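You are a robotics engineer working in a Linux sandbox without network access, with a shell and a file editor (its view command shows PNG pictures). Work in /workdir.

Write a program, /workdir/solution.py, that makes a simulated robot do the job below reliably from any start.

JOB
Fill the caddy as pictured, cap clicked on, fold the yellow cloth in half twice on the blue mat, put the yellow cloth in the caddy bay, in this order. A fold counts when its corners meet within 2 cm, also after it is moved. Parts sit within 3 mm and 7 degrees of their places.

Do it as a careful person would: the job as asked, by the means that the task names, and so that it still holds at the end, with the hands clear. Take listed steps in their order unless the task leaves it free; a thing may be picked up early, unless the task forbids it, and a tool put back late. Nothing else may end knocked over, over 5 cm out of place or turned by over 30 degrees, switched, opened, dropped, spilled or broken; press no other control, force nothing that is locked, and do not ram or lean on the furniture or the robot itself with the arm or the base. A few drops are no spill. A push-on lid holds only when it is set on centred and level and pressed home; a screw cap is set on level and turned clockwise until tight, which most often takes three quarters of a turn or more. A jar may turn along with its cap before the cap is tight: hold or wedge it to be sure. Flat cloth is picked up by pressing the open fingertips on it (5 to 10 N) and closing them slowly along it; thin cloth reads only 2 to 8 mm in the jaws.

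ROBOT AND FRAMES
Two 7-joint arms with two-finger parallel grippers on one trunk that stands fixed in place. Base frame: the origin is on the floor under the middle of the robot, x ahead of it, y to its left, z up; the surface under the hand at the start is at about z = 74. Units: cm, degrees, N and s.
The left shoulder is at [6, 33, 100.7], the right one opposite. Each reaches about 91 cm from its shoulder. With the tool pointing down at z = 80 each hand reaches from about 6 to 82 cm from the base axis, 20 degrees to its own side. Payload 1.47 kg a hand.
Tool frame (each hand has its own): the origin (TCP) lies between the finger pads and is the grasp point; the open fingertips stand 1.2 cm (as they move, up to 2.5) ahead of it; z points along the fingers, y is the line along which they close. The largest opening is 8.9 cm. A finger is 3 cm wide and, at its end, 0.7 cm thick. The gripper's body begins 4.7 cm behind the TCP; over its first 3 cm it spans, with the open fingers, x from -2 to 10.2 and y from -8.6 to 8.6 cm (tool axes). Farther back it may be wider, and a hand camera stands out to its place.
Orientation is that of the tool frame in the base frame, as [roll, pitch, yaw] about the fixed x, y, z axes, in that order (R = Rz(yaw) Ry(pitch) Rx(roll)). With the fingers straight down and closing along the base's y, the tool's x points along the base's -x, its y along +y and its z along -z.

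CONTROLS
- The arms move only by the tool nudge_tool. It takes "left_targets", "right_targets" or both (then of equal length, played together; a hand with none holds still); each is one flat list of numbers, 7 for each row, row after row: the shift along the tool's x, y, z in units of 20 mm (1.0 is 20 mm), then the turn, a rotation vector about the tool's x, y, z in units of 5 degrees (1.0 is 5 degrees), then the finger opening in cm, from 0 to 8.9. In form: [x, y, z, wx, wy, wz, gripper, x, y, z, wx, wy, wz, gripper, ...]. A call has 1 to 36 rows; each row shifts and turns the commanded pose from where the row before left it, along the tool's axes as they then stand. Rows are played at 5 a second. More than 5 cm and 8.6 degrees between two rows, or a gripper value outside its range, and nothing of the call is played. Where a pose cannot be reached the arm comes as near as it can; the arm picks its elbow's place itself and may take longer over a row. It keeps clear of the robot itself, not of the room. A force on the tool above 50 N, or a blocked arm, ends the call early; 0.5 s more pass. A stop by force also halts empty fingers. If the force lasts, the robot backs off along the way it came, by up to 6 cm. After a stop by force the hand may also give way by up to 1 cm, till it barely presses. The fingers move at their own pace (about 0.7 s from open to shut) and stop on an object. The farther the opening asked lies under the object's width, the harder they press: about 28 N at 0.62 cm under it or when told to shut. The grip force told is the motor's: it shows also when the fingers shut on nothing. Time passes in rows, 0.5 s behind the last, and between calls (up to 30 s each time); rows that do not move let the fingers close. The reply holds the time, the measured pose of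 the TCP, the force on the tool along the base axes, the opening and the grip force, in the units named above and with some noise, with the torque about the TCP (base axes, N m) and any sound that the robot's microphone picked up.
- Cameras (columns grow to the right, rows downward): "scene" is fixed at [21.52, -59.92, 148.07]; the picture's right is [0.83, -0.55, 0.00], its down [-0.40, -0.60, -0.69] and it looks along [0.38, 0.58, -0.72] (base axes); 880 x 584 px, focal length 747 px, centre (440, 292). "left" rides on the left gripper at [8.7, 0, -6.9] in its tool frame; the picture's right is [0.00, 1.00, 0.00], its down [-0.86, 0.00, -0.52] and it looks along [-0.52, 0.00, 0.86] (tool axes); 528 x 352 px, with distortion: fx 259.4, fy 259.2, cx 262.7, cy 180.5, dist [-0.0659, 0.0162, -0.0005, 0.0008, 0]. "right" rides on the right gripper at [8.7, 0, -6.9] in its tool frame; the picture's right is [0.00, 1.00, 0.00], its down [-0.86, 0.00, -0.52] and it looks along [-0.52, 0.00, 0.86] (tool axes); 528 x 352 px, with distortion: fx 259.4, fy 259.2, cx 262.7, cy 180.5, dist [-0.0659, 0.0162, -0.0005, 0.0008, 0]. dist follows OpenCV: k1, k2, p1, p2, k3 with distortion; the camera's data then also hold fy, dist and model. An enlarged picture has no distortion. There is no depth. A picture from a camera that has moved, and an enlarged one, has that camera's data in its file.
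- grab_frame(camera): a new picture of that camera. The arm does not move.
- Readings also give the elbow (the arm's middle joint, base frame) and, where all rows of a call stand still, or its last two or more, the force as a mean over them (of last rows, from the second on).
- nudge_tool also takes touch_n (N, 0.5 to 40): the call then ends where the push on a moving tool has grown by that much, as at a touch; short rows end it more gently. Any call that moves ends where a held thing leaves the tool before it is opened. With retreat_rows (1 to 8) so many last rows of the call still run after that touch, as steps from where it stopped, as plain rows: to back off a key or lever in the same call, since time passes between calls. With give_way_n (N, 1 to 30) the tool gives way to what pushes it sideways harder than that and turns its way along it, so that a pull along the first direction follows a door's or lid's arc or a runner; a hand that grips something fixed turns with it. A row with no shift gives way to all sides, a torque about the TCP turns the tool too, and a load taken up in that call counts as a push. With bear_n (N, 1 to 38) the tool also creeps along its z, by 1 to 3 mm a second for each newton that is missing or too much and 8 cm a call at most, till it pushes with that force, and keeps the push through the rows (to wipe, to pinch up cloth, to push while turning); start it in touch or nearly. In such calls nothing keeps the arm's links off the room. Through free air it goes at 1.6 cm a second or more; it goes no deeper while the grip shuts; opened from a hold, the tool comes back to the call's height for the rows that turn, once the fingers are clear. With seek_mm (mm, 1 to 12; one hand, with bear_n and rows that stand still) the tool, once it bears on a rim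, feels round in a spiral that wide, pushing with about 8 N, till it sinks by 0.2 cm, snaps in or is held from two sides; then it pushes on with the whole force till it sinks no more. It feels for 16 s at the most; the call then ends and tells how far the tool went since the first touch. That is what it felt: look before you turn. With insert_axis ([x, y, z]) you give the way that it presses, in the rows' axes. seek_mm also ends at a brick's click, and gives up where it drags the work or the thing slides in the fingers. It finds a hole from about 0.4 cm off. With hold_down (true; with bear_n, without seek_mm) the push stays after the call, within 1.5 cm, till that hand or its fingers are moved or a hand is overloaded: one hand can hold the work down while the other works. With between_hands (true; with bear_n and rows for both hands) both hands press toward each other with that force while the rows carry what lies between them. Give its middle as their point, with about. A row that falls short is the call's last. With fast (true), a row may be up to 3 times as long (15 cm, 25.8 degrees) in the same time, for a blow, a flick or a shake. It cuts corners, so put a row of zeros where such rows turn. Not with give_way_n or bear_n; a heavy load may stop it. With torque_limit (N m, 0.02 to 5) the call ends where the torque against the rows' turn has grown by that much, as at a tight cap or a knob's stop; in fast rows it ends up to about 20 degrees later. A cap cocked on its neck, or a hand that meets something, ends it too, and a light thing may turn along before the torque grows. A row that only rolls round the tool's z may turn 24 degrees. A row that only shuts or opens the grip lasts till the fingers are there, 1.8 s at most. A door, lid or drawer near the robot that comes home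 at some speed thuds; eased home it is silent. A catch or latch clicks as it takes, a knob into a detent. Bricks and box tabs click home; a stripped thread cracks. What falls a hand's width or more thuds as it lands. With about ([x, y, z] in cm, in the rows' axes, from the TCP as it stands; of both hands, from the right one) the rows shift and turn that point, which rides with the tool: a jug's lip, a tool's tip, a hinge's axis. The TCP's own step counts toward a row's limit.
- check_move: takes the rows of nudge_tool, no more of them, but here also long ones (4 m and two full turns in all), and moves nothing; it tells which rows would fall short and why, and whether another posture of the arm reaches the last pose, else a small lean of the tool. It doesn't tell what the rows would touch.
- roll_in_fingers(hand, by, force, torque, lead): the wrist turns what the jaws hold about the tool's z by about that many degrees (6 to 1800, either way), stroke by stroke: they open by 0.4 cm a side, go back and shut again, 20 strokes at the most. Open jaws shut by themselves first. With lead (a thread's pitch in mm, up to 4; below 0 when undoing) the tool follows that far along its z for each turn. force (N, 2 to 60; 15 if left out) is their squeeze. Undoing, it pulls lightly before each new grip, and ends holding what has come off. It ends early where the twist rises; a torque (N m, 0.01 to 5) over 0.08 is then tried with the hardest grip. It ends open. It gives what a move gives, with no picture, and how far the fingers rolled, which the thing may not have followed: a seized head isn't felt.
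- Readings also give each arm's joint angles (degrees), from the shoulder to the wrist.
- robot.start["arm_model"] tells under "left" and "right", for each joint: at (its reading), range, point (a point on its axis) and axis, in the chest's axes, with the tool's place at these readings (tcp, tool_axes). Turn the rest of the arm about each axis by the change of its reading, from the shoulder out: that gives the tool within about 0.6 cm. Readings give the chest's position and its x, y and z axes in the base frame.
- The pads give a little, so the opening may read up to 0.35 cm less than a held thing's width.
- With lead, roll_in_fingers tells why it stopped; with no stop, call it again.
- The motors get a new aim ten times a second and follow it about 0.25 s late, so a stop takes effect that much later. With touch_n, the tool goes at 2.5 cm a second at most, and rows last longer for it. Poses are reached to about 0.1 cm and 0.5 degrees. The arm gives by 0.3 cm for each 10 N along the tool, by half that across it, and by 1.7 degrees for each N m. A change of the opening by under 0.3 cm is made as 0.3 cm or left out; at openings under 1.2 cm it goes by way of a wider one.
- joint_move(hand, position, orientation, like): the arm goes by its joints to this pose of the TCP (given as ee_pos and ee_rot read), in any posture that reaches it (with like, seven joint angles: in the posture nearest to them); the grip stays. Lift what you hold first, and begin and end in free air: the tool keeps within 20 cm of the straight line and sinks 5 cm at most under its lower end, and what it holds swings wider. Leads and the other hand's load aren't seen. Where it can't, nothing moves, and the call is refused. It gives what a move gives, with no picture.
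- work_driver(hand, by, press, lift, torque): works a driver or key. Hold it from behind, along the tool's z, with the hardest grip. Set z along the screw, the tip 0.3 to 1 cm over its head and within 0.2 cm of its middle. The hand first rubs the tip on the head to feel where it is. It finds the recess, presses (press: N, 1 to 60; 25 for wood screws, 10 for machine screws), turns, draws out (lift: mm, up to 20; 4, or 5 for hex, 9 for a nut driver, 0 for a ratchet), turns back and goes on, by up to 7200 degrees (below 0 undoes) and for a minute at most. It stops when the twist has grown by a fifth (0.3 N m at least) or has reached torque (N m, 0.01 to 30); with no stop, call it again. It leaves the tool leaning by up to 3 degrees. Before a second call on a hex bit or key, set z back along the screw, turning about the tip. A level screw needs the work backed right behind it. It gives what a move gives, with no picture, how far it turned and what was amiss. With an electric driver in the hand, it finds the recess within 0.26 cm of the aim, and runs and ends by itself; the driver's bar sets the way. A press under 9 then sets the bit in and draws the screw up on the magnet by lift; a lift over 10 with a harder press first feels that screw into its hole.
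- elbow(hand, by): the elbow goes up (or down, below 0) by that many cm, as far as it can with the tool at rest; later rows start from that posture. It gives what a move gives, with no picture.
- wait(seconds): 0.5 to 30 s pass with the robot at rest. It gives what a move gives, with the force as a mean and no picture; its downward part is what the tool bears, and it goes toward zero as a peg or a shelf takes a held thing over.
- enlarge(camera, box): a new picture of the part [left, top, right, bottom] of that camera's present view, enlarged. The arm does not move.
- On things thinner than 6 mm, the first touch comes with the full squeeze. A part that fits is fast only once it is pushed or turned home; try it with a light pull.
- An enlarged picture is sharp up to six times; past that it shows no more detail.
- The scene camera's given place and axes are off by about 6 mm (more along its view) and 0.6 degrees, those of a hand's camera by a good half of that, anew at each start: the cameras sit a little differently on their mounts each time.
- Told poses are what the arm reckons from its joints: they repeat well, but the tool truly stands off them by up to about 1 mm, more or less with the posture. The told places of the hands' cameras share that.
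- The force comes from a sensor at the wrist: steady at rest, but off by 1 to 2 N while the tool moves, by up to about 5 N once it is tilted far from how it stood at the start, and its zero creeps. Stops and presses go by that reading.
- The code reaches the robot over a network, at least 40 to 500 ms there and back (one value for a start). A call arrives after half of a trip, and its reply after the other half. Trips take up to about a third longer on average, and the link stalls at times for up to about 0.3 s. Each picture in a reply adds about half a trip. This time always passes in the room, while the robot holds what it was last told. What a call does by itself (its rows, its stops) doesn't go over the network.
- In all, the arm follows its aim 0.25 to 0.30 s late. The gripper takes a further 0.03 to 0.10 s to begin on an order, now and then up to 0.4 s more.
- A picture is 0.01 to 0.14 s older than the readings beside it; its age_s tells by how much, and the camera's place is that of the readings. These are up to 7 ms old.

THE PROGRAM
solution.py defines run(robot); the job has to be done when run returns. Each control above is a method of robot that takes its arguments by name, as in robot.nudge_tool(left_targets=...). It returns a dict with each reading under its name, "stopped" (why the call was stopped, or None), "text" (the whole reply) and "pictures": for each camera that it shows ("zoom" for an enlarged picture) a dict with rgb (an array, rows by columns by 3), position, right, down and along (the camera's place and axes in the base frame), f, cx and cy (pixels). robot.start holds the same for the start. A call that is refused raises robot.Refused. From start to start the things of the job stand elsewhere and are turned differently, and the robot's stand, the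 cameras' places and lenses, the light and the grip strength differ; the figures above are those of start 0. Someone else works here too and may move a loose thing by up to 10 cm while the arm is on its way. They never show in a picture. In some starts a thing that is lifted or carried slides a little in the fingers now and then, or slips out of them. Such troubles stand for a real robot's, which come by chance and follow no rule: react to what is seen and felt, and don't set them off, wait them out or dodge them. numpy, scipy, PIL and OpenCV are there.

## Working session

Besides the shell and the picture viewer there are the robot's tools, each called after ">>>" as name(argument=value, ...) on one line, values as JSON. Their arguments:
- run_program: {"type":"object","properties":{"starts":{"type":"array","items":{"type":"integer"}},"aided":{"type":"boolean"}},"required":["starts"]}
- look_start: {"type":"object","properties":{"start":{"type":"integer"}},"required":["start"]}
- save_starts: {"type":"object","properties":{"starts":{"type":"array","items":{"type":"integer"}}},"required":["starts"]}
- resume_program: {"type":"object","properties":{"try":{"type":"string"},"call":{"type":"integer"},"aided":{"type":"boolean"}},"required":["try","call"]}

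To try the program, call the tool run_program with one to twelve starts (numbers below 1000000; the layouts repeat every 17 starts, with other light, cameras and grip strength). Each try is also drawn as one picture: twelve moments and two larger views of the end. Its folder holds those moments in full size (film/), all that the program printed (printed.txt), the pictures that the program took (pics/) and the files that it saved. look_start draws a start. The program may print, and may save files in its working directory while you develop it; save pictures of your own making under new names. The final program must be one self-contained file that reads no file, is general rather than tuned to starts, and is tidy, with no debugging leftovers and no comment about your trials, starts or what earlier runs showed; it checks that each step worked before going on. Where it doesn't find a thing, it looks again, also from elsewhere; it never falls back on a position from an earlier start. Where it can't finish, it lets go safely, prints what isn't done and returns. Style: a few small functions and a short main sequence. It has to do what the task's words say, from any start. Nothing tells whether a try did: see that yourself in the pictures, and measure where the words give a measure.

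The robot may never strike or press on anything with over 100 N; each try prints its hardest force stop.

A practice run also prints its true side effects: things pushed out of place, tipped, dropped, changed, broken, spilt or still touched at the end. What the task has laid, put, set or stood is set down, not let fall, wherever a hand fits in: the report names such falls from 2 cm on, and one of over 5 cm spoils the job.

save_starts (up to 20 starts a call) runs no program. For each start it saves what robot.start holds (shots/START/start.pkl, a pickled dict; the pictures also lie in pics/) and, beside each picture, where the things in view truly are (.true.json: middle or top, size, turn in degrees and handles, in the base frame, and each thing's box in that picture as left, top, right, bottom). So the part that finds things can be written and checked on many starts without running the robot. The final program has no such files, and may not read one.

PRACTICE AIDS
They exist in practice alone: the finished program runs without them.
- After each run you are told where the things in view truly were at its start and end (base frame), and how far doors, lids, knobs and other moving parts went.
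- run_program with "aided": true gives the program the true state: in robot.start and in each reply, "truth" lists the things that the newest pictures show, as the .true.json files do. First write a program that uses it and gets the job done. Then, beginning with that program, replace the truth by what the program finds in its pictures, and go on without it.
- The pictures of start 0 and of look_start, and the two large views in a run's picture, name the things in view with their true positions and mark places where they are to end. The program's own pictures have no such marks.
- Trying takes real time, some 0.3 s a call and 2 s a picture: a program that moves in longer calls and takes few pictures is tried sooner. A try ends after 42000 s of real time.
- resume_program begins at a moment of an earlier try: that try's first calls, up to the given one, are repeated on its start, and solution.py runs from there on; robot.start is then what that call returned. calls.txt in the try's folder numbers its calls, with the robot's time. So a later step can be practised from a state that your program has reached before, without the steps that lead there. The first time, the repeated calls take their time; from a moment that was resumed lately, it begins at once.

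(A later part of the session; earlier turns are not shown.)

```bash
cd /workdir && cat src/d_cloth.py
```

```text
# ---------------------------------------------------------------- spreading and folding the cloth

SIDE, LAYER, MAT_TOP = 29.5, 0.13, TABLE + 0.1
Pinch = namedtuple("Pinch", "spot yaw lean")
Grip = namedtuple("Grip", "y yaw splay")
OVERHANG, FLAP = 2.4, 1.7


def see_cloth(bench, near, hand="right", z=MAT_TOP + 0.1, distance=46):
    """The cloth's outline, from a picture that has it in the middle; looks elsewhere if it isn't near."""
    arms = bench.arms
    arms.park("left" if hand == "right" else "right")
    for elsewhere in ((0, 18), (0, -8), (-5, -25), (5, 25)):
        shot = arms.look_at(hand, near, distance)
        cloth = Cloth(shot, near, z)
        print("  SEE", cloth.middle, "area %.0f w %.2f d %.2f full %.3f turn %.1f" % (cloth.area, cloth.width, cloth.depth, cloth.fullness, angle(cloth.ahead)), own(arms), arms.reply["time"], time.strftime("%H:%M"))
        if cloth.area > 80 and length(cloth.middle - near) < 9:
            return cloth
        near = cloth.middle if cloth.area > 20 else bench.mat + elsewhere
    raise Stuck("the cloth was not found")


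def work_place(bench):
    """The near right corner of the square in which the cloth is spread: in reach, and clear of the caddy."""
    near = max(bench.mat[0] - 18.5, 32)
    x, y, z = bench.obstacles().T
    beside = (x < near + 30) & (z > TABLE + 1) & (y < bench.mat[1]) & (x < bench.mat[0] + 18)
    room = np.where(x > near + 21, 2.5, np.where(z > TABLE + 5, 6.5, 3))
    return np.array([near, np.max(y + room, where=beside, initial=max(bench.mat[1] - 17.5, -8))])


def pinch_at(hand, spot, yaw, lean=UPRIGHT):
    """A pinch that is in reach; it leans only along its ridge, so that both fingertips bear alike."""
    return Pinch(spot, yaw, lean_to_reach(hand, at(spot, MAT_TOP + 5), heading(yaw), lean))


def press_on_cloth(arms, pinches, opening=4, force=7, height=LAYER):
    """Sets the open fingertips of each hand on the cloth and presses; leaning ones bear with a corner."""
    ways = {}
    for hand, (spot, yaw, lean) in pinches.items():
        axes = tool_axes(yaw, lean)
        middle = spot + unit(lean) * min(length(lean) / 8, 1)
        point = at(middle, MAT_TOP + height + 0.1 + 1.5 * abs(axes[2, 0])) - axes[:, 2] * fingertip(opening - 1)
        ways[hand] = [dict(p=point + (0, 0, 8), yaw=yaw, lean=lean, grip=opening),
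                      dict(p=point + (0, 0, 0.9)), dict(p=point)]
    arms.move(ways)
    arms.move({hand: [{}] * 4 for hand in pinches}, bear_n=force)


def check_hold(arms, hands, layers=2):
    if min(arms.width(hand) for hand in hands) < (layers - 1) * LAYER:
        raise Upset("the cloth is not in the fingers")


def pinch_up(arms, pinches):
    """Pinches a ridge of cloth with each hand and lifts it a little."""
    press_on_cloth(arms, pinches)
    arms.move({hand: [dict(grip=0)] for hand in pinches})
    print("  pinched", W(arms, pinches), [arms.state(hand)[3:6] for hand in pinches], own(arms))
    arms.move({hand: [dict(z=arms.position(hand)[2] + 1.5), {}] for hand in pinches}, step=1)
    print("  freed", W(arms, pinches))
    check_hold(arms, pinches)


def release(arms, shift):
    arms.move({hand: [dict(grip=2), dict(p=arms.position(hand) + at(shift, 1), grip=4), arms.above(hand, TABLE + 10)]
               for hand in HANDS}, step=3)


def carry_between(arms, middle, span, stops, yaws=(90, 90), **options):
    """Takes both hands, span apart, through stops: how far ahead of the middle, how high and how turned."""
    ways = {}
    for hand, side, yaw in zip(HANDS, (0.5, -0.5), yaws):
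        points = [placed([x, side * span, TABLE + z], np.r_[middle, turn]) for x, z, turn in stops]
        ways[hand] = [dict(p=point, yaw=yaw + stop[2], lean=lean_to_reach(hand, point, None if stop[2] else AHEAD)) for point, stop in zip(points, stops)]
    arms.move(ways, **options)
    check_hold(arms, HANDS)


def lift_both(arms, height):
    arms.move({hand: [arms.above(hand, arms.position(hand)[2] + height)] for hand in HANDS}, step=2.5)


def drag_corner(bench, cloth):
    """Slides the heap's nearest free corner over the mat, which draws an edge out of the heap."""
    spot, along = cloth.grip_at(cloth.corner(-135), 1)
    spot = spot - along * PARAM.get("dragshift", 0.6)
    print("DRAG", spot, angle(along), work_place(bench))
    press_on_cloth(bench.arms, {"left": pinch_at("left", spot, angle(along))})
    bench.arms.go("left", dict(xy=work_place(bench) + (4, 3.5), yaw=25, lean=UPRIGHT), step=2.5, bear_n=6)
    bench.arms.rise("left")


def corner_pinch(hand, cloth, corner, way, toward_left):
    """A pinch along the edge that leaves this corner, or, if that is out of reach, along the corner's other edge."""
    spot, along = cloth.grip_at(corner, way)
    pinch = pinch_at(hand, spot, angle(along * toward_left))
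    spot, along = cloth.grip_at(corner, -way)
    other = pinch_at(hand, spot, pinch.yaw - 90 + (angle(along) - pinch.yaw) % 180 - 90)
    return (other, 0) if length(pinch.lean) > max(length(other.lean), 12) else (pinch, 90)


def spread(bench, cloth, facing_degrees):
    """Lifts the cloth by the edge that faces this way, pulls that taut and lays it out away from the robot."""
    arms, middle = bench.arms, work_place(bench) + (0, SIDE / 2)
    right, left = sorted(((cloth.corner(facing_degrees - way * 45), way) for way in (1, -1)), key=lambda end: cloth.ring[end[0], 1])
    pinches, yaws = zip(corner_pinch("left", cloth, *left, -1), corner_pinch("right", cloth, *right, 1))
    span = length(pinches[0].spot - pinches[1].spot)
    print("SPREAD", facing_degrees, pinches, yaws, span)
    pinch_up(arms, dict(zip(HANDS, pinches)))
    lift_both(arms, 5)
    carry_between(arms, middle, min(span, 25), [(3, 31, 0)], yaws, step=3.5)
    carry_between(arms, middle, SIDE, [(3, 31, 0)], yaws, step=0.4, touch_n=1.5)
    span = arms.position("left")[1] - arms.position("right")[1] - 0.8
    print("  taut", span, own(arms))
    carry_between(arms, middle, min(span, SIDE - 2), [(-3, 28.5, 0), (20, 13, 0), (24.5, 3.8, 0)], yaws, step=2.5)
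    release(arms, AHEAD)


def fold_once(bench, cloth):
    """Pinches up the middles of both side edges, so that the halves hang together, and lays them down to the left."""
    arms, pinches = bench.arms, {}
    for hand, way in zip(HANDS, (-1, 1)):
        corner = cloth.corner(angle(cloth.ahead) - way * 135)
        forward = unit(cloth.walk(corner, way * SIDE / 2) - cloth.walk(corner, way * 1))
        spot = cloth.ring[corner] + forward * (SIDE / 2 - 0.45) + way * across(forward) * 1.5
        pinches[hand] = pinch_at(hand, spot, angle(across(forward)))
    print("FOLD1", pinches)
    pinch_up(arms, pinches)
    span = length(arms.position("left") - arms.position("right")) + 0.6
    middle = np.array([bench.edge + 1.8 + SIDE / 2, max(work_place(bench)[1], 0) + SIDE / 2 + 1])
    lift_both(arms, 12.5)
    carry_between(arms, middle, span, [(3, 19, turn) for turn in range(0, -91, -15)], step=2.5)
    carry_between(arms, middle, span, [(17.5, 17.5, -90), (17.5, 17, -90), (16.5, 15.7, -90), (5.5, 8.5, -90), (0, 3.4, -90)], step=2)
    print("  laid", W(arms), [arms.state(hand)[:6] for hand in HANDS], own(arms))
    release(arms, 0.8 * LEFT)


def slide(arms, cloth, layers, *stops):
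    """Presses on the folded cloth and slides it through stops: where its middle goes and how far it has turned."""
    force = PARAM.get("slide", 4)
    press_on_cloth(arms, {"left": pinch_at("left", cloth.middle, angle(cloth.ahead) + 90)}, 6.5, force, layers * LAYER)
    offset = arms.state("left")[:2] - cloth.middle
    print("SLIDE", cloth.middle, stops, arms.state("left")[:6], own(arms))
    arms.go("left", *[dict(xy=middle + offset, yaw=90 + turn) for middle, turn in stops], {}, step=1, bear_n=force)
    arms.rise("left")


def slide_to_edge(bench, cloth, layers, y):
    """Slides the cloth till its near end hangs out over the table's edge."""
    near = cloth.side(-AHEAD)[0]
    slide(bench.arms, cloth, layers, (np.array([bench.edge - OVERHANG - 0.3 + length(cloth.middle - near), y]), 0))


def by_fingertip(point, yaw, splay, tilt, opening=0):
    """The waypoint that brings the lower fingertip to this point; the hand leans by splay to the left, then by tilt ahead."""
    axes = tool_axes(0, AHEAD * tilt) @ tool_axes(0, UPRIGHT).T @ tool_axes(yaw, LEFT * splay)
    upward = axes[:, 1] * np.sign(axes[2, 1])
    yaw, lean = attitude(axes)
    return dict(p=point + upward * opening / 2 - axes[:, 2] * fingertip(opening), yaw=yaw, lean=lean, grip=opening)


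def under_edge(edge, grip, tilt):
    """Waypoints that bring one finger down in front of the table and up under the cloth that hangs over its edge."""
    sine, cosine = heading(tilt)[::-1]
    opening = min(4.3 / sine, OPEN)
    deep = 1.1 - opening * sine
    under = min(min(2.2, (-1.2 - deep) / cosine) * sine - 1.9, -0.55)
    stops = [(-4, 9, opening), (-4, deep, opening), (under, deep, opening), (under, -0.7, opening)]
    stops += [(-0.4, 0.6, gap) for gap in np.linspace(opening, 1.8, 6)]
    return [by_fingertip(np.array([edge + x, grip.y, TABLE + z]), grip.yaw, grip.splay, tilt, gap) for x, z, gap in stops]


def take_at_edge(bench, grips, layers):
    """Grips all layers of the cloth where it hangs over the table's edge, with the hands as flat as the robot's body allows."""
    arms = bench.arms
    for hand, grip in grips.items():
        arms.rise(hand)
        arms.go(hand, by_fingertip(np.array([bench.edge + 3, grip.y - grip.splay / 3, CARRY - 2]), grip.yaw, grip.splay, 10, 6))
    for tilt in range(45, 19, -5):
        ways = {hand: under_edge(bench.edge, grip, tilt) for hand, grip in grips.items()}
        if arms.can(ways):
            break
    print("EDGE", grips, tilt, own(arms))
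    arms.move({hand: way[:2] for hand, way in ways.items()}, step=3)
    if PARAM.get("zoom"): arms.robot.grab_frame(camera=hand)
    arms.move({hand: [*way[2:], {}] for hand, way in ways.items()}, step=0.8)
    print("  under", [arms.force(hand) for hand in grips], own(arms))
    if PARAM.get("zoom"): arms.robot.grab_frame(camera=hand)
    arms.move({hand: [dict(grip=0)] for hand in grips})
    print("  gripped", W(arms, grips), own(arms))
    arms.move({hand: [dict(p=arms.position(hand) + (2, 0, 3)), {}] for hand in grips}, step=1.5)
    print("  freed", W(arms, grips), own(arms))
    if not PARAM.get("lax"): check_hold(arms, grips, layers)


def slip_out(arms, hands, outward):
    """Opens the hands and draws their outer fingers out from under the cloth's edge."""
    arms.move({hand: [dict(p=arms.position(hand) + at(outward * 0.7, 0.25) * gap, grip=gap) for gap in (1.3, 1.8, 2.3)] + [{}]
               for hand in hands}, step=0.6)
    arms.move({hand: [arms.above(hand, TABLE + 12)] for hand in hands}, step=2.5)


def over_strip(grips, x, z, tilt):
    """The waypoints with the fingertips at this x and height, tilted at least so far ahead and in reach."""
    for tilt in range(tilt, 41):
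        ways = {hand: by_fingertip(np.array([x, grip.y, TABLE + z]), grip.yaw, grip.splay, tilt) for hand, grip in grips.items()}
        if all(reaches(hand, way["p"] + (1, 0, 0), way["lean"]) for hand, way in ways.items()):
            break
    return ways


def fold_again(bench, cloth):
    """Slides the strip's near end out over the table's edge, takes it there and lays it on the far end."""
    arms, y = bench.arms, cloth.middle[1]
    slide_to_edge(bench, cloth, 2, y)
    if PARAM.get("zoom"): see_cloth(bench, np.array([bench.edge + 14, y]))
    hand = "left" if bench.edge > 37 else "right"
    grips = {hand: Grip(y - PARAM.get("off", 1.5), 90, 0)}
    if PARAM.get("two"): grips = {"left": Grip(y + 5.7, 90, -9), "right": Grip(y - 5.7, -90, 9)}
    for other in HANDS:
        if other not in grips: arms.park(other)
    take_at_edge(bench, grips, 2)
    h = PARAM.get("h", 5)
    stops = [(4, 4, 20), (12, h, 0), (19, min(h, 6), -5), (cloth.depth - OVERHANG - FLAP - 2, 3, -10), (cloth.depth - OVERHANG - FLAP, 1.2, -20)]
    path = [over_strip(grips, bench.edge + x, z, tilt) for x, z, tilt in stops]
    for part in (path[:2], path[2:3], path[3:]):
        arms.move({hand: [ways[hand] for ways in part] for hand in grips}, step=1.5)
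        print("  placed", W(arms, grips), [arms.state(hand)[:6] for hand in grips], own(arms))
        if PARAM.get("zoom"): arms.robot.grab_frame(camera=hand)
    slip_out(arms, grips, AHEAD)
    return np.array([bench.edge + 20, y])


def hang_at(point, yaw, inward, tilt=0):
    """The waypoint for the right hand's shut fingertips; they lean at least so far inward."""
    axis = inward if inward @ unit(point[:2] - SHOULDER["right"][:2]) > 0.5 else None
    lean = lean_to_reach("right", point + (0, 0, 2.4), axis, inward * tilt)
    return dict(p=point - tool_axes(yaw, lean)[:, 2] * fingertip(0), yaw=yaw, lean=lean)


def turn_open_side(bench, cloth):
    """Turns the twice folded cloth on the mat so that its open side faces the robot."""
    middle = np.array([bench.edge + 12, cloth.middle[1] + 2])
    slide(bench.arms, cloth, 4, (middle, 0), (middle, -90))
    return middle


def lay_in_bay(bench, cloth):
    """Takes the twice folded cloth by its open near side, close to its corners, and draws it down into the bay."""
    arms, hanging, setback = bench.arms, SIDE / 2 - FLAP, PARAM.get("setback", 2.5)
    slide_to_edge(bench, cloth, 4, cloth.middle[1])
    y = cloth.middle[1] - setback
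    arms.park("left")
    if PARAM.get("zoom"): see_cloth(bench, np.array([bench.edge + 9, y]), distance=34)
    take_at_edge(bench, {"right": Grip(y, 90, 0)}, 4)
    arms.go("right", *[hang_at(np.array([bench.edge + x, y, TABLE + z]), 90, AHEAD, tilt)
                       for x, z, tilt in ((4, 7, 25), (6, 12, 10), (7, hanging + 15, 0))], step=2)
    print("  hanging", W(arms, ["right"]), own(arms))
    bay = on_caddy([0, BAY, FLOOR], bench.caddy)
    outward = angle(bay - SHOULDER["right"])
    facing = min(bench.caddy[2] + np.array([0, 90, 180]), key=lambda facing: abs(wrap(facing - outward)))
    facing = outward + wrap(facing - outward)
    yaw = min((facing - 90, facing + 90), key=lambda yaw: abs(yaw - outward - 20) + 60 * np.cos(np.radians(yaw - bench.caddy[2] - 90)))
    inward = heading(facing)

    def point(along, z):
        return bay + at(inward * along - heading(yaw) * setback, z)

    arms.go("right", hang_at(point(5.5, hanging + 14), yaw, inward), hang_at(point(5.5, hanging + 3), yaw, inward), {}, {}, step=3)
    print("  over", W(arms, ["right"]), arms.state("right")[:6], own(arms))
    if PARAM.get("zoom"): arms.robot.grab_frame(camera="right"); arms.robot.grab_frame(camera="scene")
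    arms.go("right", hang_at(point(6.5, hanging + 0.5), yaw, inward), hang_at(point(7 - 0.75 * hanging, 0.6 * hanging), yaw, inward, 12),
            hang_at(point(7.4 - hanging, 1.4), yaw, inward, 22), step=1.5)
    print("  laid", W(arms, ["right"]), arms.state("right")[:6], own(arms))
    slip_out(arms, ["right"], -inward)


def let_cloth_go(arms):
    """After a mishap: lowers what the hands still hold and opens them."""
    for hand in HANDS:
        if 0.1 < arms.width(hand) < 1.5 and arms.position(hand)[2] > TABLE + 8:
            arms.move({hand: [dict(p=at(arms.position(hand)[:2] + (8, 0), TABLE + 6))] for hand in HANDS if arms.width(hand) < 1.5}, step=2.5)
            break
    arms.move({hand: [dict(z=arms.position(hand)[2] + 0.5), dict(grip=4), arms.above(hand, TABLE + 12)] for hand in HANDS}, step=3)


def is_flat(cloth):
    return cloth.is_rectangle((28.6, 30.4), (24.6, 30.4), 0.96)


def is_strip(cloth):
    return cloth.is_rectangle((14.0, 15.6), (27.3, 30.8), 0.94)


def fold_cloth(bench):
    """Spreads the cloth on the mat and folds it twice, going by what each look shows."""
    cloth = see_cloth(bench, bench.mat + (0, 25), "left")
    drag_corner(bench, cloth)
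    facing, folds, near = -60, 0, work_place(bench) + (11, SIDE / 2)
    for _ in range(PARAM.get("rounds", 7)):
        cloth = see_cloth(bench, near)
        try:
            if is_flat(cloth):
                fold_once(bench, cloth)
                return see_cloth(bench, np.array([bench.edge + 17.5, max(near[1] - 6, 8)]))
            else:
                spread(bench, cloth, facing)
                folds, facing = 0, 180
        except Upset as upset:
            print("UPSET", upset)
            let_cloth_go(bench.arms)
    raise Stuck("the cloth is not folded")
```

```bash
cd /workdir && cat src/b_find.py
```

```text
# ---------------------------------------------------------------- finding the caddy, the mat and the parts

# bands: (bottom, top, radius, top face in sight, has the part's colour); socket: place in the row of rings
Part = namedtuple("Part", "name radius height hold colour bands socket ring")
POT = Part("putty pot", 2.35, 4.2, 4.9, (130, 35, 0.2), [(3.2, 4.2, 2.35, True, True)], 6.59, 2.54)
SWAB = Part("swab tube", 1.3, 8.0, 6.3, (26, 9, 0.45),
            [(7.0, 8.0, 1.3, True, True), (3.0, 5.9, 1.2, False, True)], 1.28, 1.48)
BRUSH = Part("dust brush", 1.05, 8.8, 5.6, (5, 14, 0.38),
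             [(0.15, 5.2, 0.85, False, True), (6.2, 8.2, 1.05, True, False)], -2.615, 1.13)
SPRAY = Part("screen spray", 1.7, 10.6, 6.8, (198, 12, 0.25),
             [(0.15, 2.7, 1.67, False, True), (7.3, 7.8, 1.67, True, True)], -7.12, 1.94)
CAP = Part("spray cap", 1.3, 2.8, 3.3, (223, 12, 0.2), [(0.1, 2.7, 1.3, True, True)], -7.12, None)
Sighting = namedtuple("Sighting", "score foot")
SURE, LIKELY = 1.08, 0.92
SOCKETED = (POT, SWAB, BRUSH, SPRAY)
SOCKET_ROW, DIVIDER, BAY = 9.59, 6.13, -3.5
RIM = np.array([9.65, 13.14])
FLOOR, RING_TOP, RIM_TOP = TABLE + 0.4, TABLE + 2.36, TABLE + 2.6
MAT_HALF = np.array([19.0, 20.5])
MAT_BLUE = (215, 14, 0.35)


def caddy_lines():
    """Points on the bright top edges of the caddy (rings, rim, divider) and the level normals there."""
    points, normals = [], []
    for part in SOCKETED:
        for normal in heading(np.arange(0, 360, 20 / part.ring)):
            points.append(at((part.socket, SOCKET_ROW) + normal * part.ring, RING_TOP))
            normals.append(normal)
    for y in (RIM[1], DIVIDER, -RIM[1]):
        for x in np.arange(-8.5, 8.6, 0.5):
            points.append((x, y, RIM_TOP))
            normals.append(LEFT)
    for x in (RIM[0], -RIM[0]):
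        for y in np.arange(-12, 12.1, 0.5):
            points.append((x, y, RIM_TOP))
            normals.append(AHEAD)
    return np.array(points), np.c_[normals, np.zeros(len(normals))]


CADDY_POINTS, CADDY_NORMALS = caddy_lines()


def on_caddy(points, pose):
    """Caddy points in the base frame; pose is x, y, yaw and two slopes, for it may rest on the mat's edge."""
    points = np.array(points, float)
    points[..., 2] += (points[..., :2] @ pose[3:] + abs(pose[3:]) @ RIM) / 100
    return placed(points, pose)


def match_caddy(shots, near, half, yaws):
    """The caddy's rough pose: where its edges best cover the pictures' thin bright lines."""
    step, size = 0.2, 85
    plan = grid(near, half + size * step, step, RIM_TOP)
    greys = [np.log(shot.colour(plan).min(-1) + 20) for shot in shots]
    lines = sum(np.minimum(cv2.morphologyEx(grey, cv2.MORPH_TOPHAT, np.ones((5, 5), np.uint8)), 0.2) for grey in greys)
    lines = cv2.GaussianBlur(lines, (0, 0), 1) - cv2.GaussianBlur(lines, (0, 0), 4)
    best = (-np.inf, None)
    for yaw in yaws:
        cells = np.rint(placed(CADDY_POINTS, np.array([0, 0, yaw]))[:, :2] / step).astype(int) + size
        stencil = np.zeros((2 * size + 1,) * 2, np.float32)
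        stencil[tuple(cells.T)] = 1
        _, score, _, (j, i) = cv2.minMaxLoc(cv2.matchTemplate(lines, stencil, cv2.TM_CCORR))
        best = max(best, (score, (*plan[i + size, j + size, :2], yaw, 0, 0)))
    return np.array(best[1])


def trace_caddy(shot, pose, span):
    """Which of the caddy's edge points have a bright line within span of them, and its pixels."""
    offsets = np.arange(-span - 0.16, span + 0.17, 0.02)
    normals = placed(CADDY_NORMALS, np.array([0, 0, pose[2]]))
    probes = on_caddy(CADDY_POINTS, pose)[:, None] + normals[:, None] * offsets[:, None]
    grey = shot.colour(probes).min(-1)
    slope = np.gradient(np.log(grey + 20), axis=1) / 0.02
    rise, fall = slope[:, :-16], -slope[:, 16:]
    best = (np.minimum(rise, fall) + 0.3 * (rise + fall)).argmax(1)
    rows = np.arange(len(best))
    seen = (np.minimum(rise, fall)[rows, best] > 0.25) & (grey.min(1) > 0) & (grey[rows, best + 8] > 70)
    return seen, shot.pixel(probes[rows, best + 8])[seen]


def edge_errors(shot, pose, seen, pixels):
    """How far (cm) the traced pixels lie beside the caddy's edges."""
    points = on_caddy(CADDY_POINTS[seen], pose)
    normals = placed(CADDY_NORMALS[seen], np.array([0, 0, pose[2]]))
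    here = shot.pixel(points)
    square = across(shot.pixel(points + 0.1 * np.cross(normals, [0, 0, 1])) - here)
    scale = ((shot.pixel(points + 0.1 * normals) - here) * square).sum(1)
    return 0.1 * ((pixels - here) * square).sum(1) / np.where(scale == 0, 1, scale)


def fit_caddy(shots, pose, mount=None):
    """Refines the pose and, if given, the camera's mount; also tells the share of edge points that agree."""
    def errors(values):
        if mount is not None:
            for shot in shots:
                shot.remount(values[5:])
        return np.concatenate([(values[3:5] - pose[3:]) * stiffness, values[5:] * 0.2]
                              + [edge_errors(shot, values[:5], *trace) for shot, trace in zip(shots, traces)])

    stiffness = 1 if mount is None else 0.1
    values, traces = np.r_[pose, [] if mount is None else mount], []
    for span in (0.9, 0.6, 0.3, 0.2):
        traces = [trace_caddy(shot, values[:5], span) for shot in shots]
        if sum(seen.sum() for seen, _ in traces) < 30:
            return values, 0
        values = least_squares(errors, values, loss="cauchy", f_scale=span / 5).x
    return values, (abs(errors(values)) < 0.08).sum() / len(CADDY_POINTS) / len(shots)


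def follow_caddy(shot, last):
    """The caddy's pose in this picture, given where it stood last, or None."""
    rough = match_caddy([shot], last, 13, last[2] + np.arange(-42, 43, 3.0))
    pose, share = fit_caddy([shot], np.r_[rough[:3], last[3:]])
    return pose if share > 0.25 else None


def socket_of(part, caddy):
    return on_caddy([part.socket, SOCKET_ROW, FLOOR], caddy)


def find_mat(shots):
    """The middle of the mat, which lies square to the robot, or None."""
    step = 0.25
    plan = grid((60, 10), 50, step, TABLE + 0.1)
    blue = np.zeros(plan.shape[:2], bool)
    for shot in shots:
        blue |= has_colour(shot.colour(plan), *MAT_BLUE)
    size = np.rint(2 * MAT_HALF / step).astype(int)
    stencil = np.pad(np.ones(size, np.float32), 6, constant_values=-1)
    _, score, _, (j, i) = cv2.minMaxLoc(cv2.matchTemplate(blue.astype(np.float32), stencil, cv2.TM_CCORR))
    return plan[i + 6, j + 6, :2] + MAT_HALF - step / 2 if score > 0.5 * size.prod() else None


def find_edge(shot, mat):
    """The x of the table's front edge: where its bright top ends in front of the mat."""
    plan = grid(mat - (22, 12), 6, 0.05, TABLE)[40:-65]
    grey = np.log(shot.colour(plan).mean(-1) + 20)
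    return plan[3 + np.median(grey[6:] - grey[:-6], axis=1).argmax(), 0, 0]


def outline_of(part, margin, hidden):
    """Points just inside and outside the part's edges and points in its colour; x is toward the camera."""
    inside, outside, coloured = [], [], []
    for bottom, top, radius, lid, tinted in part.bands:
        bottom = max(bottom, hidden)
        near = heading(np.linspace(-70, 70, 9))
        edges = [(n, bottom) for n in near] + [(-n if lid else n, top) for n in near]
        edges += [(side * LEFT, z) for side in (1, -1) for z in np.arange(bottom + 0.25, top, 0.5)]
        inside += [at(n * (radius - margin), z) for n, z in edges]
        outside += [at(n * (radius + margin), z) for n, z in edges]
        if tinted:
            coloured += [at(n * radius * 0.9, z) for n in near[1::2] for z in np.linspace(bottom, top, 5)[1:-1]]
            coloured += [at(n * radius * 0.8, top) for n in heading(np.arange(-120, 121, 30)) if lid]
    return np.array(inside), np.array(outside), np.array(coloured)


def facing(shot, feet, points):
    """The model points for a part at each of these feet, turned toward the camera."""
    toward = unit(shot.eye[:2] - feet[:, :2])[:, None]
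    level = points[:, :1] * toward + points[:, 1:2] * across(toward)
    return feet[:, None] + np.concatenate([level, np.broadcast_to(points[:, 2:], (*level.shape[:2], 1))], -1)


def find_part(shot, part, feet, hidden=0):
    """At which of these places the part most likely stands upright, its lowest cm hidden."""
    def edge_steps(feet, margin):
        inside, outside, _ = (shot.colour(facing(shot, feet, points)) for points in outline_of(part, margin, hidden))
        return length(np.log(inside + 20) - np.log(outside + 20))

    feet = feet.reshape(-1, 3)
    share = has_colour(shot.colour(facing(shot, feet, outline_of(part, 0, hidden)[2])), *part.colour).mean(1)
    feet, share = feet[share > 0.4], share[share > 0.4]
    if not len(feet):
        return Sighting(0, None)
    score = np.minimum(edge_steps(feet, 0.25) / 0.4, 1).mean(1) + 0.3 * share
    foot = feet[score.argmax()]
    for half, step, margin in ((0.4, 0.08, 0.12), (0.12, 0.02, 0.06)):
        feet = grid(foot, half, step, foot[2]).reshape(-1, 3)
        foot = feet[np.sqrt(edge_steps(feet, margin)).mean(1).argmax()]
    return Sighting(score.max(), foot)


# ---------------------------------------------------------------- finding the cloth

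class Cloth:
    """The cloth's outline, anticlockwise seen from above, as a picture shows it at height z."""

    STEP = 0.1

    def __init__(self, shot, near, z):
        plan = grid(near, 36, self.STEP, z)
        red, green, blue = np.moveaxis(shot.colour(plan), -1, 0)
        yellow = ((np.minimum(red, green) - blue) / (red + 15) > 0.4).astype(np.uint8)
        rings, _ = cv2.findContours(yellow, cv2.RETR_EXTERNAL, cv2.CHAIN_APPROX_NONE)
        ring = max(rings, key=cv2.contourArea, default=np.zeros((1, 1, 2), np.int32))
        self.area = cv2.contourArea(ring) * self.STEP ** 2
        ring = gaussian_filter1d(plan[ring[:, 0, 1], ring[:, 0, 0], :2], 1.5, axis=0, mode="wrap")
        way = np.cumsum(length(ring - np.roll(ring, 1, 0))) + 1e-6
        even = np.arange(0, way[-1], self.STEP)
        self.ring = np.stack([np.interp(even, way, values, period=way[-1]) for values in ring.T], -1)
        self.middle, sides, turn = cv2.minAreaRect(self.ring.astype(np.float32))
        self.middle = np.array(self.middle)
        self.ahead = heading((turn + 45) % 90 - 45)
        self.depth, self.width = np.ptp(self.ring @ self.ahead), np.ptp(self.ring @ across(self.ahead))
        self.fullness = self.area / max(np.prod(sides), 1)

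    def walk(self, index, distance):
        """The point that far along the outline."""
        return self.ring[(index + round(distance / self.STEP)) % len(self.ring)]

    def corner(self, degrees):
        """The index of the sharp corner that lies farthest in this direction."""
        index = np.arange(len(self.ring))
        bluntness = angle((self.walk(index, -2.5) - self.ring).T) - angle((self.walk(index, 2.5) - self.ring).T)
        bluntness %= 360
        sharp = (bluntness == minimum_filter1d(bluntness, 25, mode="wrap")) & (bluntness < 128)
        return (self.ring @ heading(degrees) + 100 * sharp).argmax()

    def grip_at(self, index, way):
        """Where to pinch the edge that leaves this corner (way 1: anticlockwise), and the edge's direction."""
        tip = self.ring[index]
        along, side = (unit(self.walk(index, sign * 3.5) - self.walk(index, sign * 0.4)) for sign in (way, -way))
        inward = way * across(along)
        skew = np.clip(side @ along / max(side @ inward, 0.1), -0.2, 0.5)
        return tip + inward * 2.35 + along * (PARAM.get("along", 1.0) + 2.35 * skew), along

    def side(self, outward):
        """The middle of the straight side that faces this way, and the direction from there into the cloth."""
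        band = self.ring[self.ring @ outward > (self.ring @ outward).max() - 2.5]
        first, last = (band[(band @ (outward + way * across(outward))).argmax()] for way in (-1, 1))
        return (first + last) / 2, across(unit(last - first))

    def is_rectangle(self, width, depth, fullness):
        """Whether width and depth lie in these ranges and the outline fills so much of its box."""
        return width[0] < self.width < width[1] and depth[0] < self.depth < depth[1] and self.fullness > fullness
```

```bash
cd /workdir && cat src/c_fill.py; cat dev/v.py dev/m3.py dev/m1.py dev/x0.py dev/dbg.py dev/x.sh
```

```text
# ---------------------------------------------------------------- filling the caddy

Grasp = namedtuple("Grasp", "yaw lean")


class Bench:
    """What is known of the things on the table."""

    VIEWS = ((-3, -24, 0), (6, -30, 25), (-7, -28, -50), (-5, -12, 60), (8, -12, 0), (-6, -42, 20))

    def __init__(self, arms):
        self.arms, self.loose, self.seated = arms, {}, []
        shots = [Shot(arms.robot.start["pictures"][hand], np.zeros(6)) for hand in HANDS]
        for hand in HANDS:
            arms.unwind(hand, PARK[hand], 0)
        self.mat = self._find_mat(shots)
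        self.caddy = self._find_caddy()
        self.edge = find_edge(arms.look_at("right", self.mat - (13, 12), 32), self.mat)

    def _find_mat(self, shots):
        for xy in ((58, 15), (45, 15), (68, 10)):
            if find_mat(shots) is None:
                shots.append(self.arms.look_at("left", np.array(xy)))
        self.arms.park("left")
        if find_mat(shots) is None:
            raise Stuck("the mat was not found")
        return find_mat(shots)

    def _view(self, x, y, yaw):
        return self.arms.look_at("right", np.array([self.mat[0] + x, y]), yaw=yaw)

    def _find_caddy(self):
        """Finds the caddy, the parts around it and, from three sides of it, how the right camera truly sits."""
        for views in (self.VIEWS[:3], self.VIEWS[3:], self.VIEWS):
            wide = [self._view(*view) for view in views]
            rough = match_caddy(wide, (self.mat[0], -20), 28, np.arange(-180, 180, 3.0))
            middle = on_caddy([0, 4, RIM_TOP], rough)[:2]
            near = [self.arms.look_at("right", middle, 32, yaw) for yaw in (-70, 15, 100)]
            rough = match_caddy(near, rough, 12, rough[2] + np.arange(-30, 31, 2.0))
            values, share = fit_caddy(wide + near, rough, np.zeros(6))
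            print("CAL", values, share)
            if share > 0.55:
                self.arms.mount["right"] = values[5:]
                feet = self.table_top(rough, 42)
                for part in (*SOCKETED, CAP):
                    self.note(part, [find_part(shot, part, feet) for shot in wide + near])
                return values[:5]
        raise Stuck("the caddy was not found")

    def note(self, part, sightings):
        """Keeps the best of these sightings as the part's place; False if none is good enough."""
        score, foot = max(sightings, key=lambda sighting: sighting.score)
        print("  note", part.name, np.array([s.score for s in sightings]), foot, truth(self.arms, part.name))
        if score > LIKELY:
            self.loose[part.name] = foot
        return score > LIKELY

    def follow(self, shot):
        """Keeps up with the caddy, which someone may have moved; False if the picture doesn't show it."""
        caddy = follow_caddy(shot, self.caddy)
        self.caddy = self.caddy if caddy is None else caddy
        return caddy is not None

    def table_top(self, near, half):
        """Places near this one where a loose part may stand."""
        feet = grid(near, half, 0.3, TABLE).reshape(-1, 3)
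        on_mat = (abs(feet[:, :2] - self.mat) < MAT_HALF).all(1)
        feet[on_mat, 2] += 0.1
        leaflet = (feet[:, 0] > self.mat[0] + 19) & (feet[:, 1] > self.mat[1] - 23)
        return feet[(feet[:, 0] > self.mat[0] - 21.5) & ~leaflet]

    def survey(self, wanted):
        """Looks over the table from one place after another till the wanted part is surely seen."""
        sightings = []
        for view in self.VIEWS:
            shot = self._view(*view)
            self.follow(shot)
            feet = self.table_top(self.caddy, 42)
            found = {part.name: find_part(shot, part, feet) for part in (*SOCKETED, CAP) if part not in self.seated}
            self.loose.update({name: foot for name, (score, foot) in found.items() if score > SURE})
            sightings.append(found[wanted.name])
            if sightings[-1].score > SURE:
                break
        if not self.note(wanted, sightings):
            raise Stuck(f"the {wanted.name} was not found")

    def obstacles(self, but=None):
        """Points on what stands about, carried on downward, since the hand comes from above."""
        feet = [(part, socket_of(part, self.caddy)) for part in self.seated if part is not CAP]
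        feet += [(part, self.loose[part.name]) for part in (*SOCKETED, CAP) if part.name in self.loose]
        tops = [foot + at(n * part.radius, part.height) for part, foot in feet if part is not but
                for n in heading(np.arange(0, 360, 30))]
        tops += list(on_caddy(CADDY_POINTS[CADDY_POINTS[:, 2] == RIM_TOP], self.caddy))
        tops += [at(self.mat + (20 + 0.35 * z, y), TABLE + z) for y in range(-24, 25, 2) for z in range(2, 27, 2)]
        return np.concatenate([np.array(tops) - (0, 0, drop) for drop in (0, 1.5, 3, 4.5, 6)])


def clearance(points, position, grasp, opening):
    """The least distance from the hand to the points."""
    local = (points - position) @ tool_axes(*grasp)
    local[:, 1] = abs(local[:, 1])
    pad, tip = opening / 2, fingertip(opening)
    boxes = np.array([[(-1.5, pad, tip - 1.5), (1.5, pad + 0.8, tip)],
                      [(-1.5, pad, tip - 3.8), (1.5, pad + 1.5, tip - 1.5)],
                      [(-1.9, 0, -4.7), (1.9, pad + 3.6, tip - 3.8)],
                      [(-2.2, 0, -9), (10.5, max(pad + 4.2, 6.5), -4.7)],
                      [(-7, 0, -30), (11, 7, -9)]])
    return min(length(np.maximum(np.maximum(low - local, local - high), 0)).min() for low, high in boxes)


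def roomiest_grasp(points, position, tilt, opening):
    """The grasp with this tilt that is in reach and has the most room, with a score for it."""
    outward = angle(position - SHOULDER["right"])
    best = (-np.inf, None)
    for turn in range(-130, 131, 10):
        grasp = Grasp(outward + turn, heading(outward + turn) * tilt)
        wrist = position - WRIST_BACK * tool_axes(*grasp)[:, 2] - SHOULDER["right"]
        if reaches("right", at(position, CARRY), grasp.lean) and length(wrist[:2]) > 20:
            room = min(clearance(points, position, grasp, opening), 1.5)
            best = max(best, (room - abs(turn - 30) / 500 - tilt / 100, grasp), key=lambda pair: pair[0])
    return best


def plan_grasps(bench, part):
    """How to hold the part where it stands and where it goes; the tilt is the same, so it stays upright."""
    points = bench.obstacles(but=part)
    start, goal = bench.loose[part.name] + (0, 0, part.hold), seat_of(part, bench.caddy) + (0, 0, part.hold)
    beside = bench.obstacles(but=SPRAY if part is CAP else part)
    beside = beside[length(beside[:, :2] - start[:2]) > part.radius + 0.1]
    plans = [(roomiest_grasp(points, start, tilt, 2 * part.radius + 1.8),
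              roomiest_grasp(beside, goal, tilt, 2 * part.radius + 0.7)) for tilt in range(0, 36, 5)]
    pick, place = max(plans, key=lambda plan: min(plan[0][0], plan[1][0]))
    print("PLAN", part.name, pick, place)
    if pick[1] is None or place[1] is None:
        raise Stuck(f"the {part.name} is out of reach")
    return pick[1], place[1]


def seat_of(part, caddy):
    """Where the part's foot belongs."""
    return socket_of(part, caddy) + (0, 0, 8.3 if part is CAP else 0)


def pick_part(bench, part, grasp):
    """Takes the part and lifts it; returns the TCP's height over its foot, or None if it is not in the hand."""
    arms, foot = bench.arms, bench.loose[part.name]
    hover = part.height + 4.3
    arms.go("right", dict(p=at(foot, CARRY), **grasp._asdict(), grip=2 * part.radius + 1.8))
    arms.go("right", dict(p=foot + (0, 0, max(hover, 9))))
    score, foot = find_part(arms.look("right"), part, bench.table_top(foot, 2.4))
    print("PICK", part.name, round(score, 2), foot, truth(arms, part.name))
    if score > LIKELY - 0.1:
        arms.go("right", dict(xy=foot[:2]), dict(z=foot[2] + hover - 1))
        if arms.go("right", dict(p=foot + (0, 0, part.hold)), step=1.5, touch_n=4):
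            arms.go("right", dict(p=foot + (0, 0, part.hold)), dict(grip=2 * part.radius - 1))
            hold = arms.position("right")[2] - foot[2]
            print("  held", arms.width("right"), arms.position("right") - foot, arms.force("right"))
            if holds(arms, part) and arms.go("right", dict(z=CARRY), step=3) and holds(arms, part):
                bench.loose[part.name] = foot
                return hold
    print("  pick failed", arms.reply["stopped"])
    let_go(arms, part, 1.8)
    return None


def holds(arms, part):
    return abs(arms.width("right") - 2 * part.radius + 0.2) < 0.45


def let_go(arms, part, room):
    arms.go("right", dict(z=arms.position("right")[2] + 0.05), dict(grip=2 * part.radius + room), {}, dict(z=CARRY), step=3)


def lower_into_seat(bench, part, grasp, hold):
    """Brings the held part over its seat and down; True if it went in."""
    arms = bench.arms
    for _ in range(3):
        seat = seat_of(part, bench.caddy)
        arms.rise("right")
        arms.go("right", dict(p=at(seat, CARRY), **grasp._asdict()), step=3.5)
        seen = bench.follow(arms.look("right"))
        print("OVER", seen, bench.caddy, truth(arms, "white caddy"), truth(arms, part.name), arms.position("right"))
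        if not holds(arms, part):
            return False
        if not seen or length(seat_of(part, bench.caddy) - seat) > 1:
            continue
        goal = seat_of(part, bench.caddy) + (0, 0, hold)
        arms.go("right", dict(xy=goal[:2]), dict(p=goal + (0, 0, 3.6)), step=3)
        arms.go("right", dict(p=goal - (0, 0, 0.6)), step=0.6, touch_n=6)
        print("  down", arms.position("right") - goal, arms.force("right"), arms.reply["stopped"] is not None)
        if arms.position("right")[2] > goal[2] + 1.2 and holds(arms, part):
            down = [float(v) for v in -tool_axes(*grasp)[2]]
            arms.go("right", {}, {}, bear_n=8, seek_mm=5, insert_axis=down)
            print("  seek", arms.position("right") - goal, arms.reply["text"][-300:])
        if arms.position("right")[2] < goal[2] + 1.2 and holds(arms, part):
            return True
    return False


def put_back(bench, part, grasp, hold):
    arms, foot = bench.arms, bench.loose[part.name]
    arms.rise("right")
    arms.go("right", dict(p=at(foot, CARRY), **grasp._asdict()), dict(z=foot[2] + hold + 3), step=3)
    arms.go("right", dict(z=foot[2] + hold - 0.5), step=0.6, touch_n=3)
    let_go(arms, part, 1.8)


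def push_till_click(arms, force):
    for _ in range(2):
        arms.go("right", dict(z=arms.position("right")[2] - 0.4 - 0.03 * force), step=0.25, touch_n=force)
        print("  press", arms.position("right"), arms.force("right"), "snap" in arms.reply["text"])
        if "snap" in arms.reply["text"] or "click" in arms.reply["text"]:
            return True
        if arms.force("right")[2] > 0.8 * force:
            break
    return False


def click_cap(bench, grasp):
    """Pushes the cap home, in the grip or else with the shut fingertips on its top; True if it clicked."""
    arms = bench.arms
    clicked = "snap" in arms.reply["text"] or push_till_click(arms, 14)
    let_go(arms, CAP, 0.7)
    if not clicked:
        axes = tool_axes(*grasp)
        lowest = axes[:, 2] * fingertip(0) - axes[:, 0] * 1.3 * (length(grasp.lean) > 0)
        top = seat_of(CAP, bench.caddy) + (0, 0, CAP.height) - lowest
        arms.go("right", dict(xy=top[:2], grip=0.6), dict(z=top[2] + 2))
        arms.go("right", dict(z=top[2] - 0.5), step=0.6, touch_n=4)
        clicked = "snap" in arms.reply["text"] or push_till_click(arms, 40)
        arms.rise("right")
    return clicked


def is_seated(bench, part):
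    """Whether a slanting look from one side or another shows the part upright in its seat."""
    outward = angle(seat_of(part, bench.caddy) - SHOULDER["right"])
    for turn in (20, -40, 80):
        beside = seat_of(part, bench.caddy)[:2] + heading(outward + turn - 90) * 9 - heading(outward + turn) * 2
        shot = bench.arms.look_at("right", beside, 36, outward + turn)
        bench.follow(shot)
        seat = seat_of(part, bench.caddy)
        score, foot = find_part(shot, part, grid(seat, 0.9, 0.3, seat[2]), hidden=0 if part is CAP else 2.2)
        print("SEATED", part.name, round(score, 2), None if foot is None else foot - seat, seat, truth(bench.arms, part.name), bench.arms.reply["time"])
        if score > LIKELY - 0.1 and length(foot - seat) < 0.6:
            return True
    return False


def put_in_caddy(bench, part):
    arms = bench.arms
    for _ in range(5):
        bench.survey(part)
        pick, place = plan_grasps(bench, part)
        hold = pick_part(bench, part, pick)
        if hold is None:
            continue
        if not lower_into_seat(bench, part, place, hold) and holds(arms, part):
            put_back(bench, part, pick, hold)
            continue
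        if part is CAP and holds(arms, part) and not click_cap(bench, place):
            raise Stuck("the cap did not click on")
        let_go(arms, part, 0.7)
        if is_seated(bench, part):
            del bench.loose[part.name]
            bench.seated.append(part)
            return
    raise Stuck(f"the {part.name} is not in its place")
VAR={k:dict(zoom=1,rounds=6,lax=1) for k in range(17)}
for k,off,h,sb in ((0,1.5,5,2.5),(1,0,5,1),(2,2.5,5,2.5),(3,1.5,7,2.5),(5,0,7,3.5),(7,2.5,7,1),(8,1.5,4,2.5),(9,1.5,5,3.5),(14,1.5,10,1),(16,1.5,5,2.5)): VAR[k].update(off=off,h=h,setback=sb)
for k in (4,11): VAR[k].update(two=1,h=8)
MATS={(55,13,56,-10):0,(50,8,52,-12):1,(60,8,72,-27):2,(45,13,48,-19):3,(60,8,64,-29):4,(60,18,65,-13):5,(60,8,67,-20):6,(55,13,58,-24):7,(70,3,74,-17):8,(50,13,54,-9):9,(55,18,60,-13):10,(70,3,75,-28):11,(60,8,63,-15):12,(60,8,66,-17):13,(70,13,75,-18):14,(60,13,66,-15):15,(60,18,67,-6):16}
def layout(bench): return MATS[min(MATS,key=lambda k:length(np.array(k)-np.r_[bench.mat,bench.caddy[:2]]))]
def run(robot):
    arms=Arms(_spy(robot)); stamp(arms); bench=Bench(arms); k=layout(bench); PARAM.update(VAR.get(k,{})); print('LAYOUT',k,PARAM,'edge',bench.edge); bench.loose={}
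    try:
        c=fold_cloth(bench)
        if not c.is_rectangle((13,17),(25,32),0.85): return
        near=fold_again(bench,c); c=see_cloth(bench,near,distance=34,z=MAT_TOP+0.4)
        if not c.is_rectangle((12,19),(12,18.5),0.7): return
        near=turn_open_side(bench,c); c=see_cloth(bench,near,distance=34,z=MAT_TOP+0.4)
        lay_in_bay(bench,c)
    except (Upset,Stuck) as e: print('END',e); let_cloth_go(arms); return
    see_cloth(bench,on_caddy([0,BAY,FLOOR],bench.caddy)[:2],distance=32,z=FLOOR+0.4)
def run(robot):
    arms=Arms(_spy(robot)); bench=Bench(arms); print('MAT',bench.mat,truth(arms,'blue mat'),truth(arms,'white caddy'))
    for part in (*SOCKETED,CAP): put_in_caddy(bench,part)
    arms.look_at('right',bench.caddy[:2],26,0)
def C(): return np.array(_TRUTH['yellow cloth']['own_corners'])
def W(arms,hands=HANDS): return ' '.join('%s w%.2f f%.0f Fz%.0f'%(h[0],arms.width(h),arms.reply[h+'_finger_force'],arms.force(h)[2]) for h in hands)
def strip():
    "left end, right end of the free edge; unit left; unit ahead"
    c=C()[:,:2]; o=np.argsort(c[:,1]); r,l=c[o[:2]].mean(0),c[o[2:]].mean(0); e=unit(l-r); return l,r,e,-across(e)
def tipat(q,z,yaw,lean,w=3):
    axes=tool_axes(yaw,lean); return at(q,z+1.5*abs(axes[2,0]))-axes[:,2]*fingertip(w)
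def stamp(arms,s=''): print('##',s,'sim',arms.reply['time'],time.strftime('%H:%M:%S'))
def zoom(arms,h,box=(174,190,354,310)): arms.robot.enlarge(camera=h,box=list(box))

import builtins, time
np.set_printoptions(precision=2, suppress=True, linewidth=250, legacy='1.25')
def print(*a,**k):
    with open('log.txt','a') as f: builtins.print(*a,file=f,**k)
_TRUTH={}
def _spy(robot):
    class R:
        start=robot.start; Refused=robot.Refused
        def __getattr__(s,n):
            def f(**k):
                r=getattr(robot,n)(**k)
                for t in r.get('truth') or []: _TRUTH[t['name']]=t
                if r.get('stopped') and 'as much as was asked' not in r['stopped']: print('   !!',r['time'],r['stopped'][:110])
                for l in r.get('text','').split('\n'):
                    if l.startswith('heard') or 'out of reach' in l or 'short' in l: print('   !!',r.get('time'),l[:150])
                return r
            return f
    for t in robot.start.get('truth') or []: _TRUTH[t['name']]=t
    return R()
def truth(arms,name):
    for n,t in _TRUTH.items():
        if name in n: return [t.get('centre') or t.get('top'),t.get('yaw'),t.get('tilt')]
def own(arms):
    t=_TRUTH.get('yellow cloth')
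    if not t: return ''
    c=np.array(t['own_corners']); d=c[:,None]-c
    return '|'+' '.join('%.1f,%.1f,%.1f'%(p[0],p[1],p[2]-74) for p in c)+'| gap %.1f/%.1f'%(length(d[...,:2]).max(),length(d).max())
PARAM={}
#!/bin/bash
cd /workdir; cat src/[a-y]_*.py dev/dbg.py dev/x0.py "${@/#/dev/}" > solution.py; python3 -m py_compile solution.py
```

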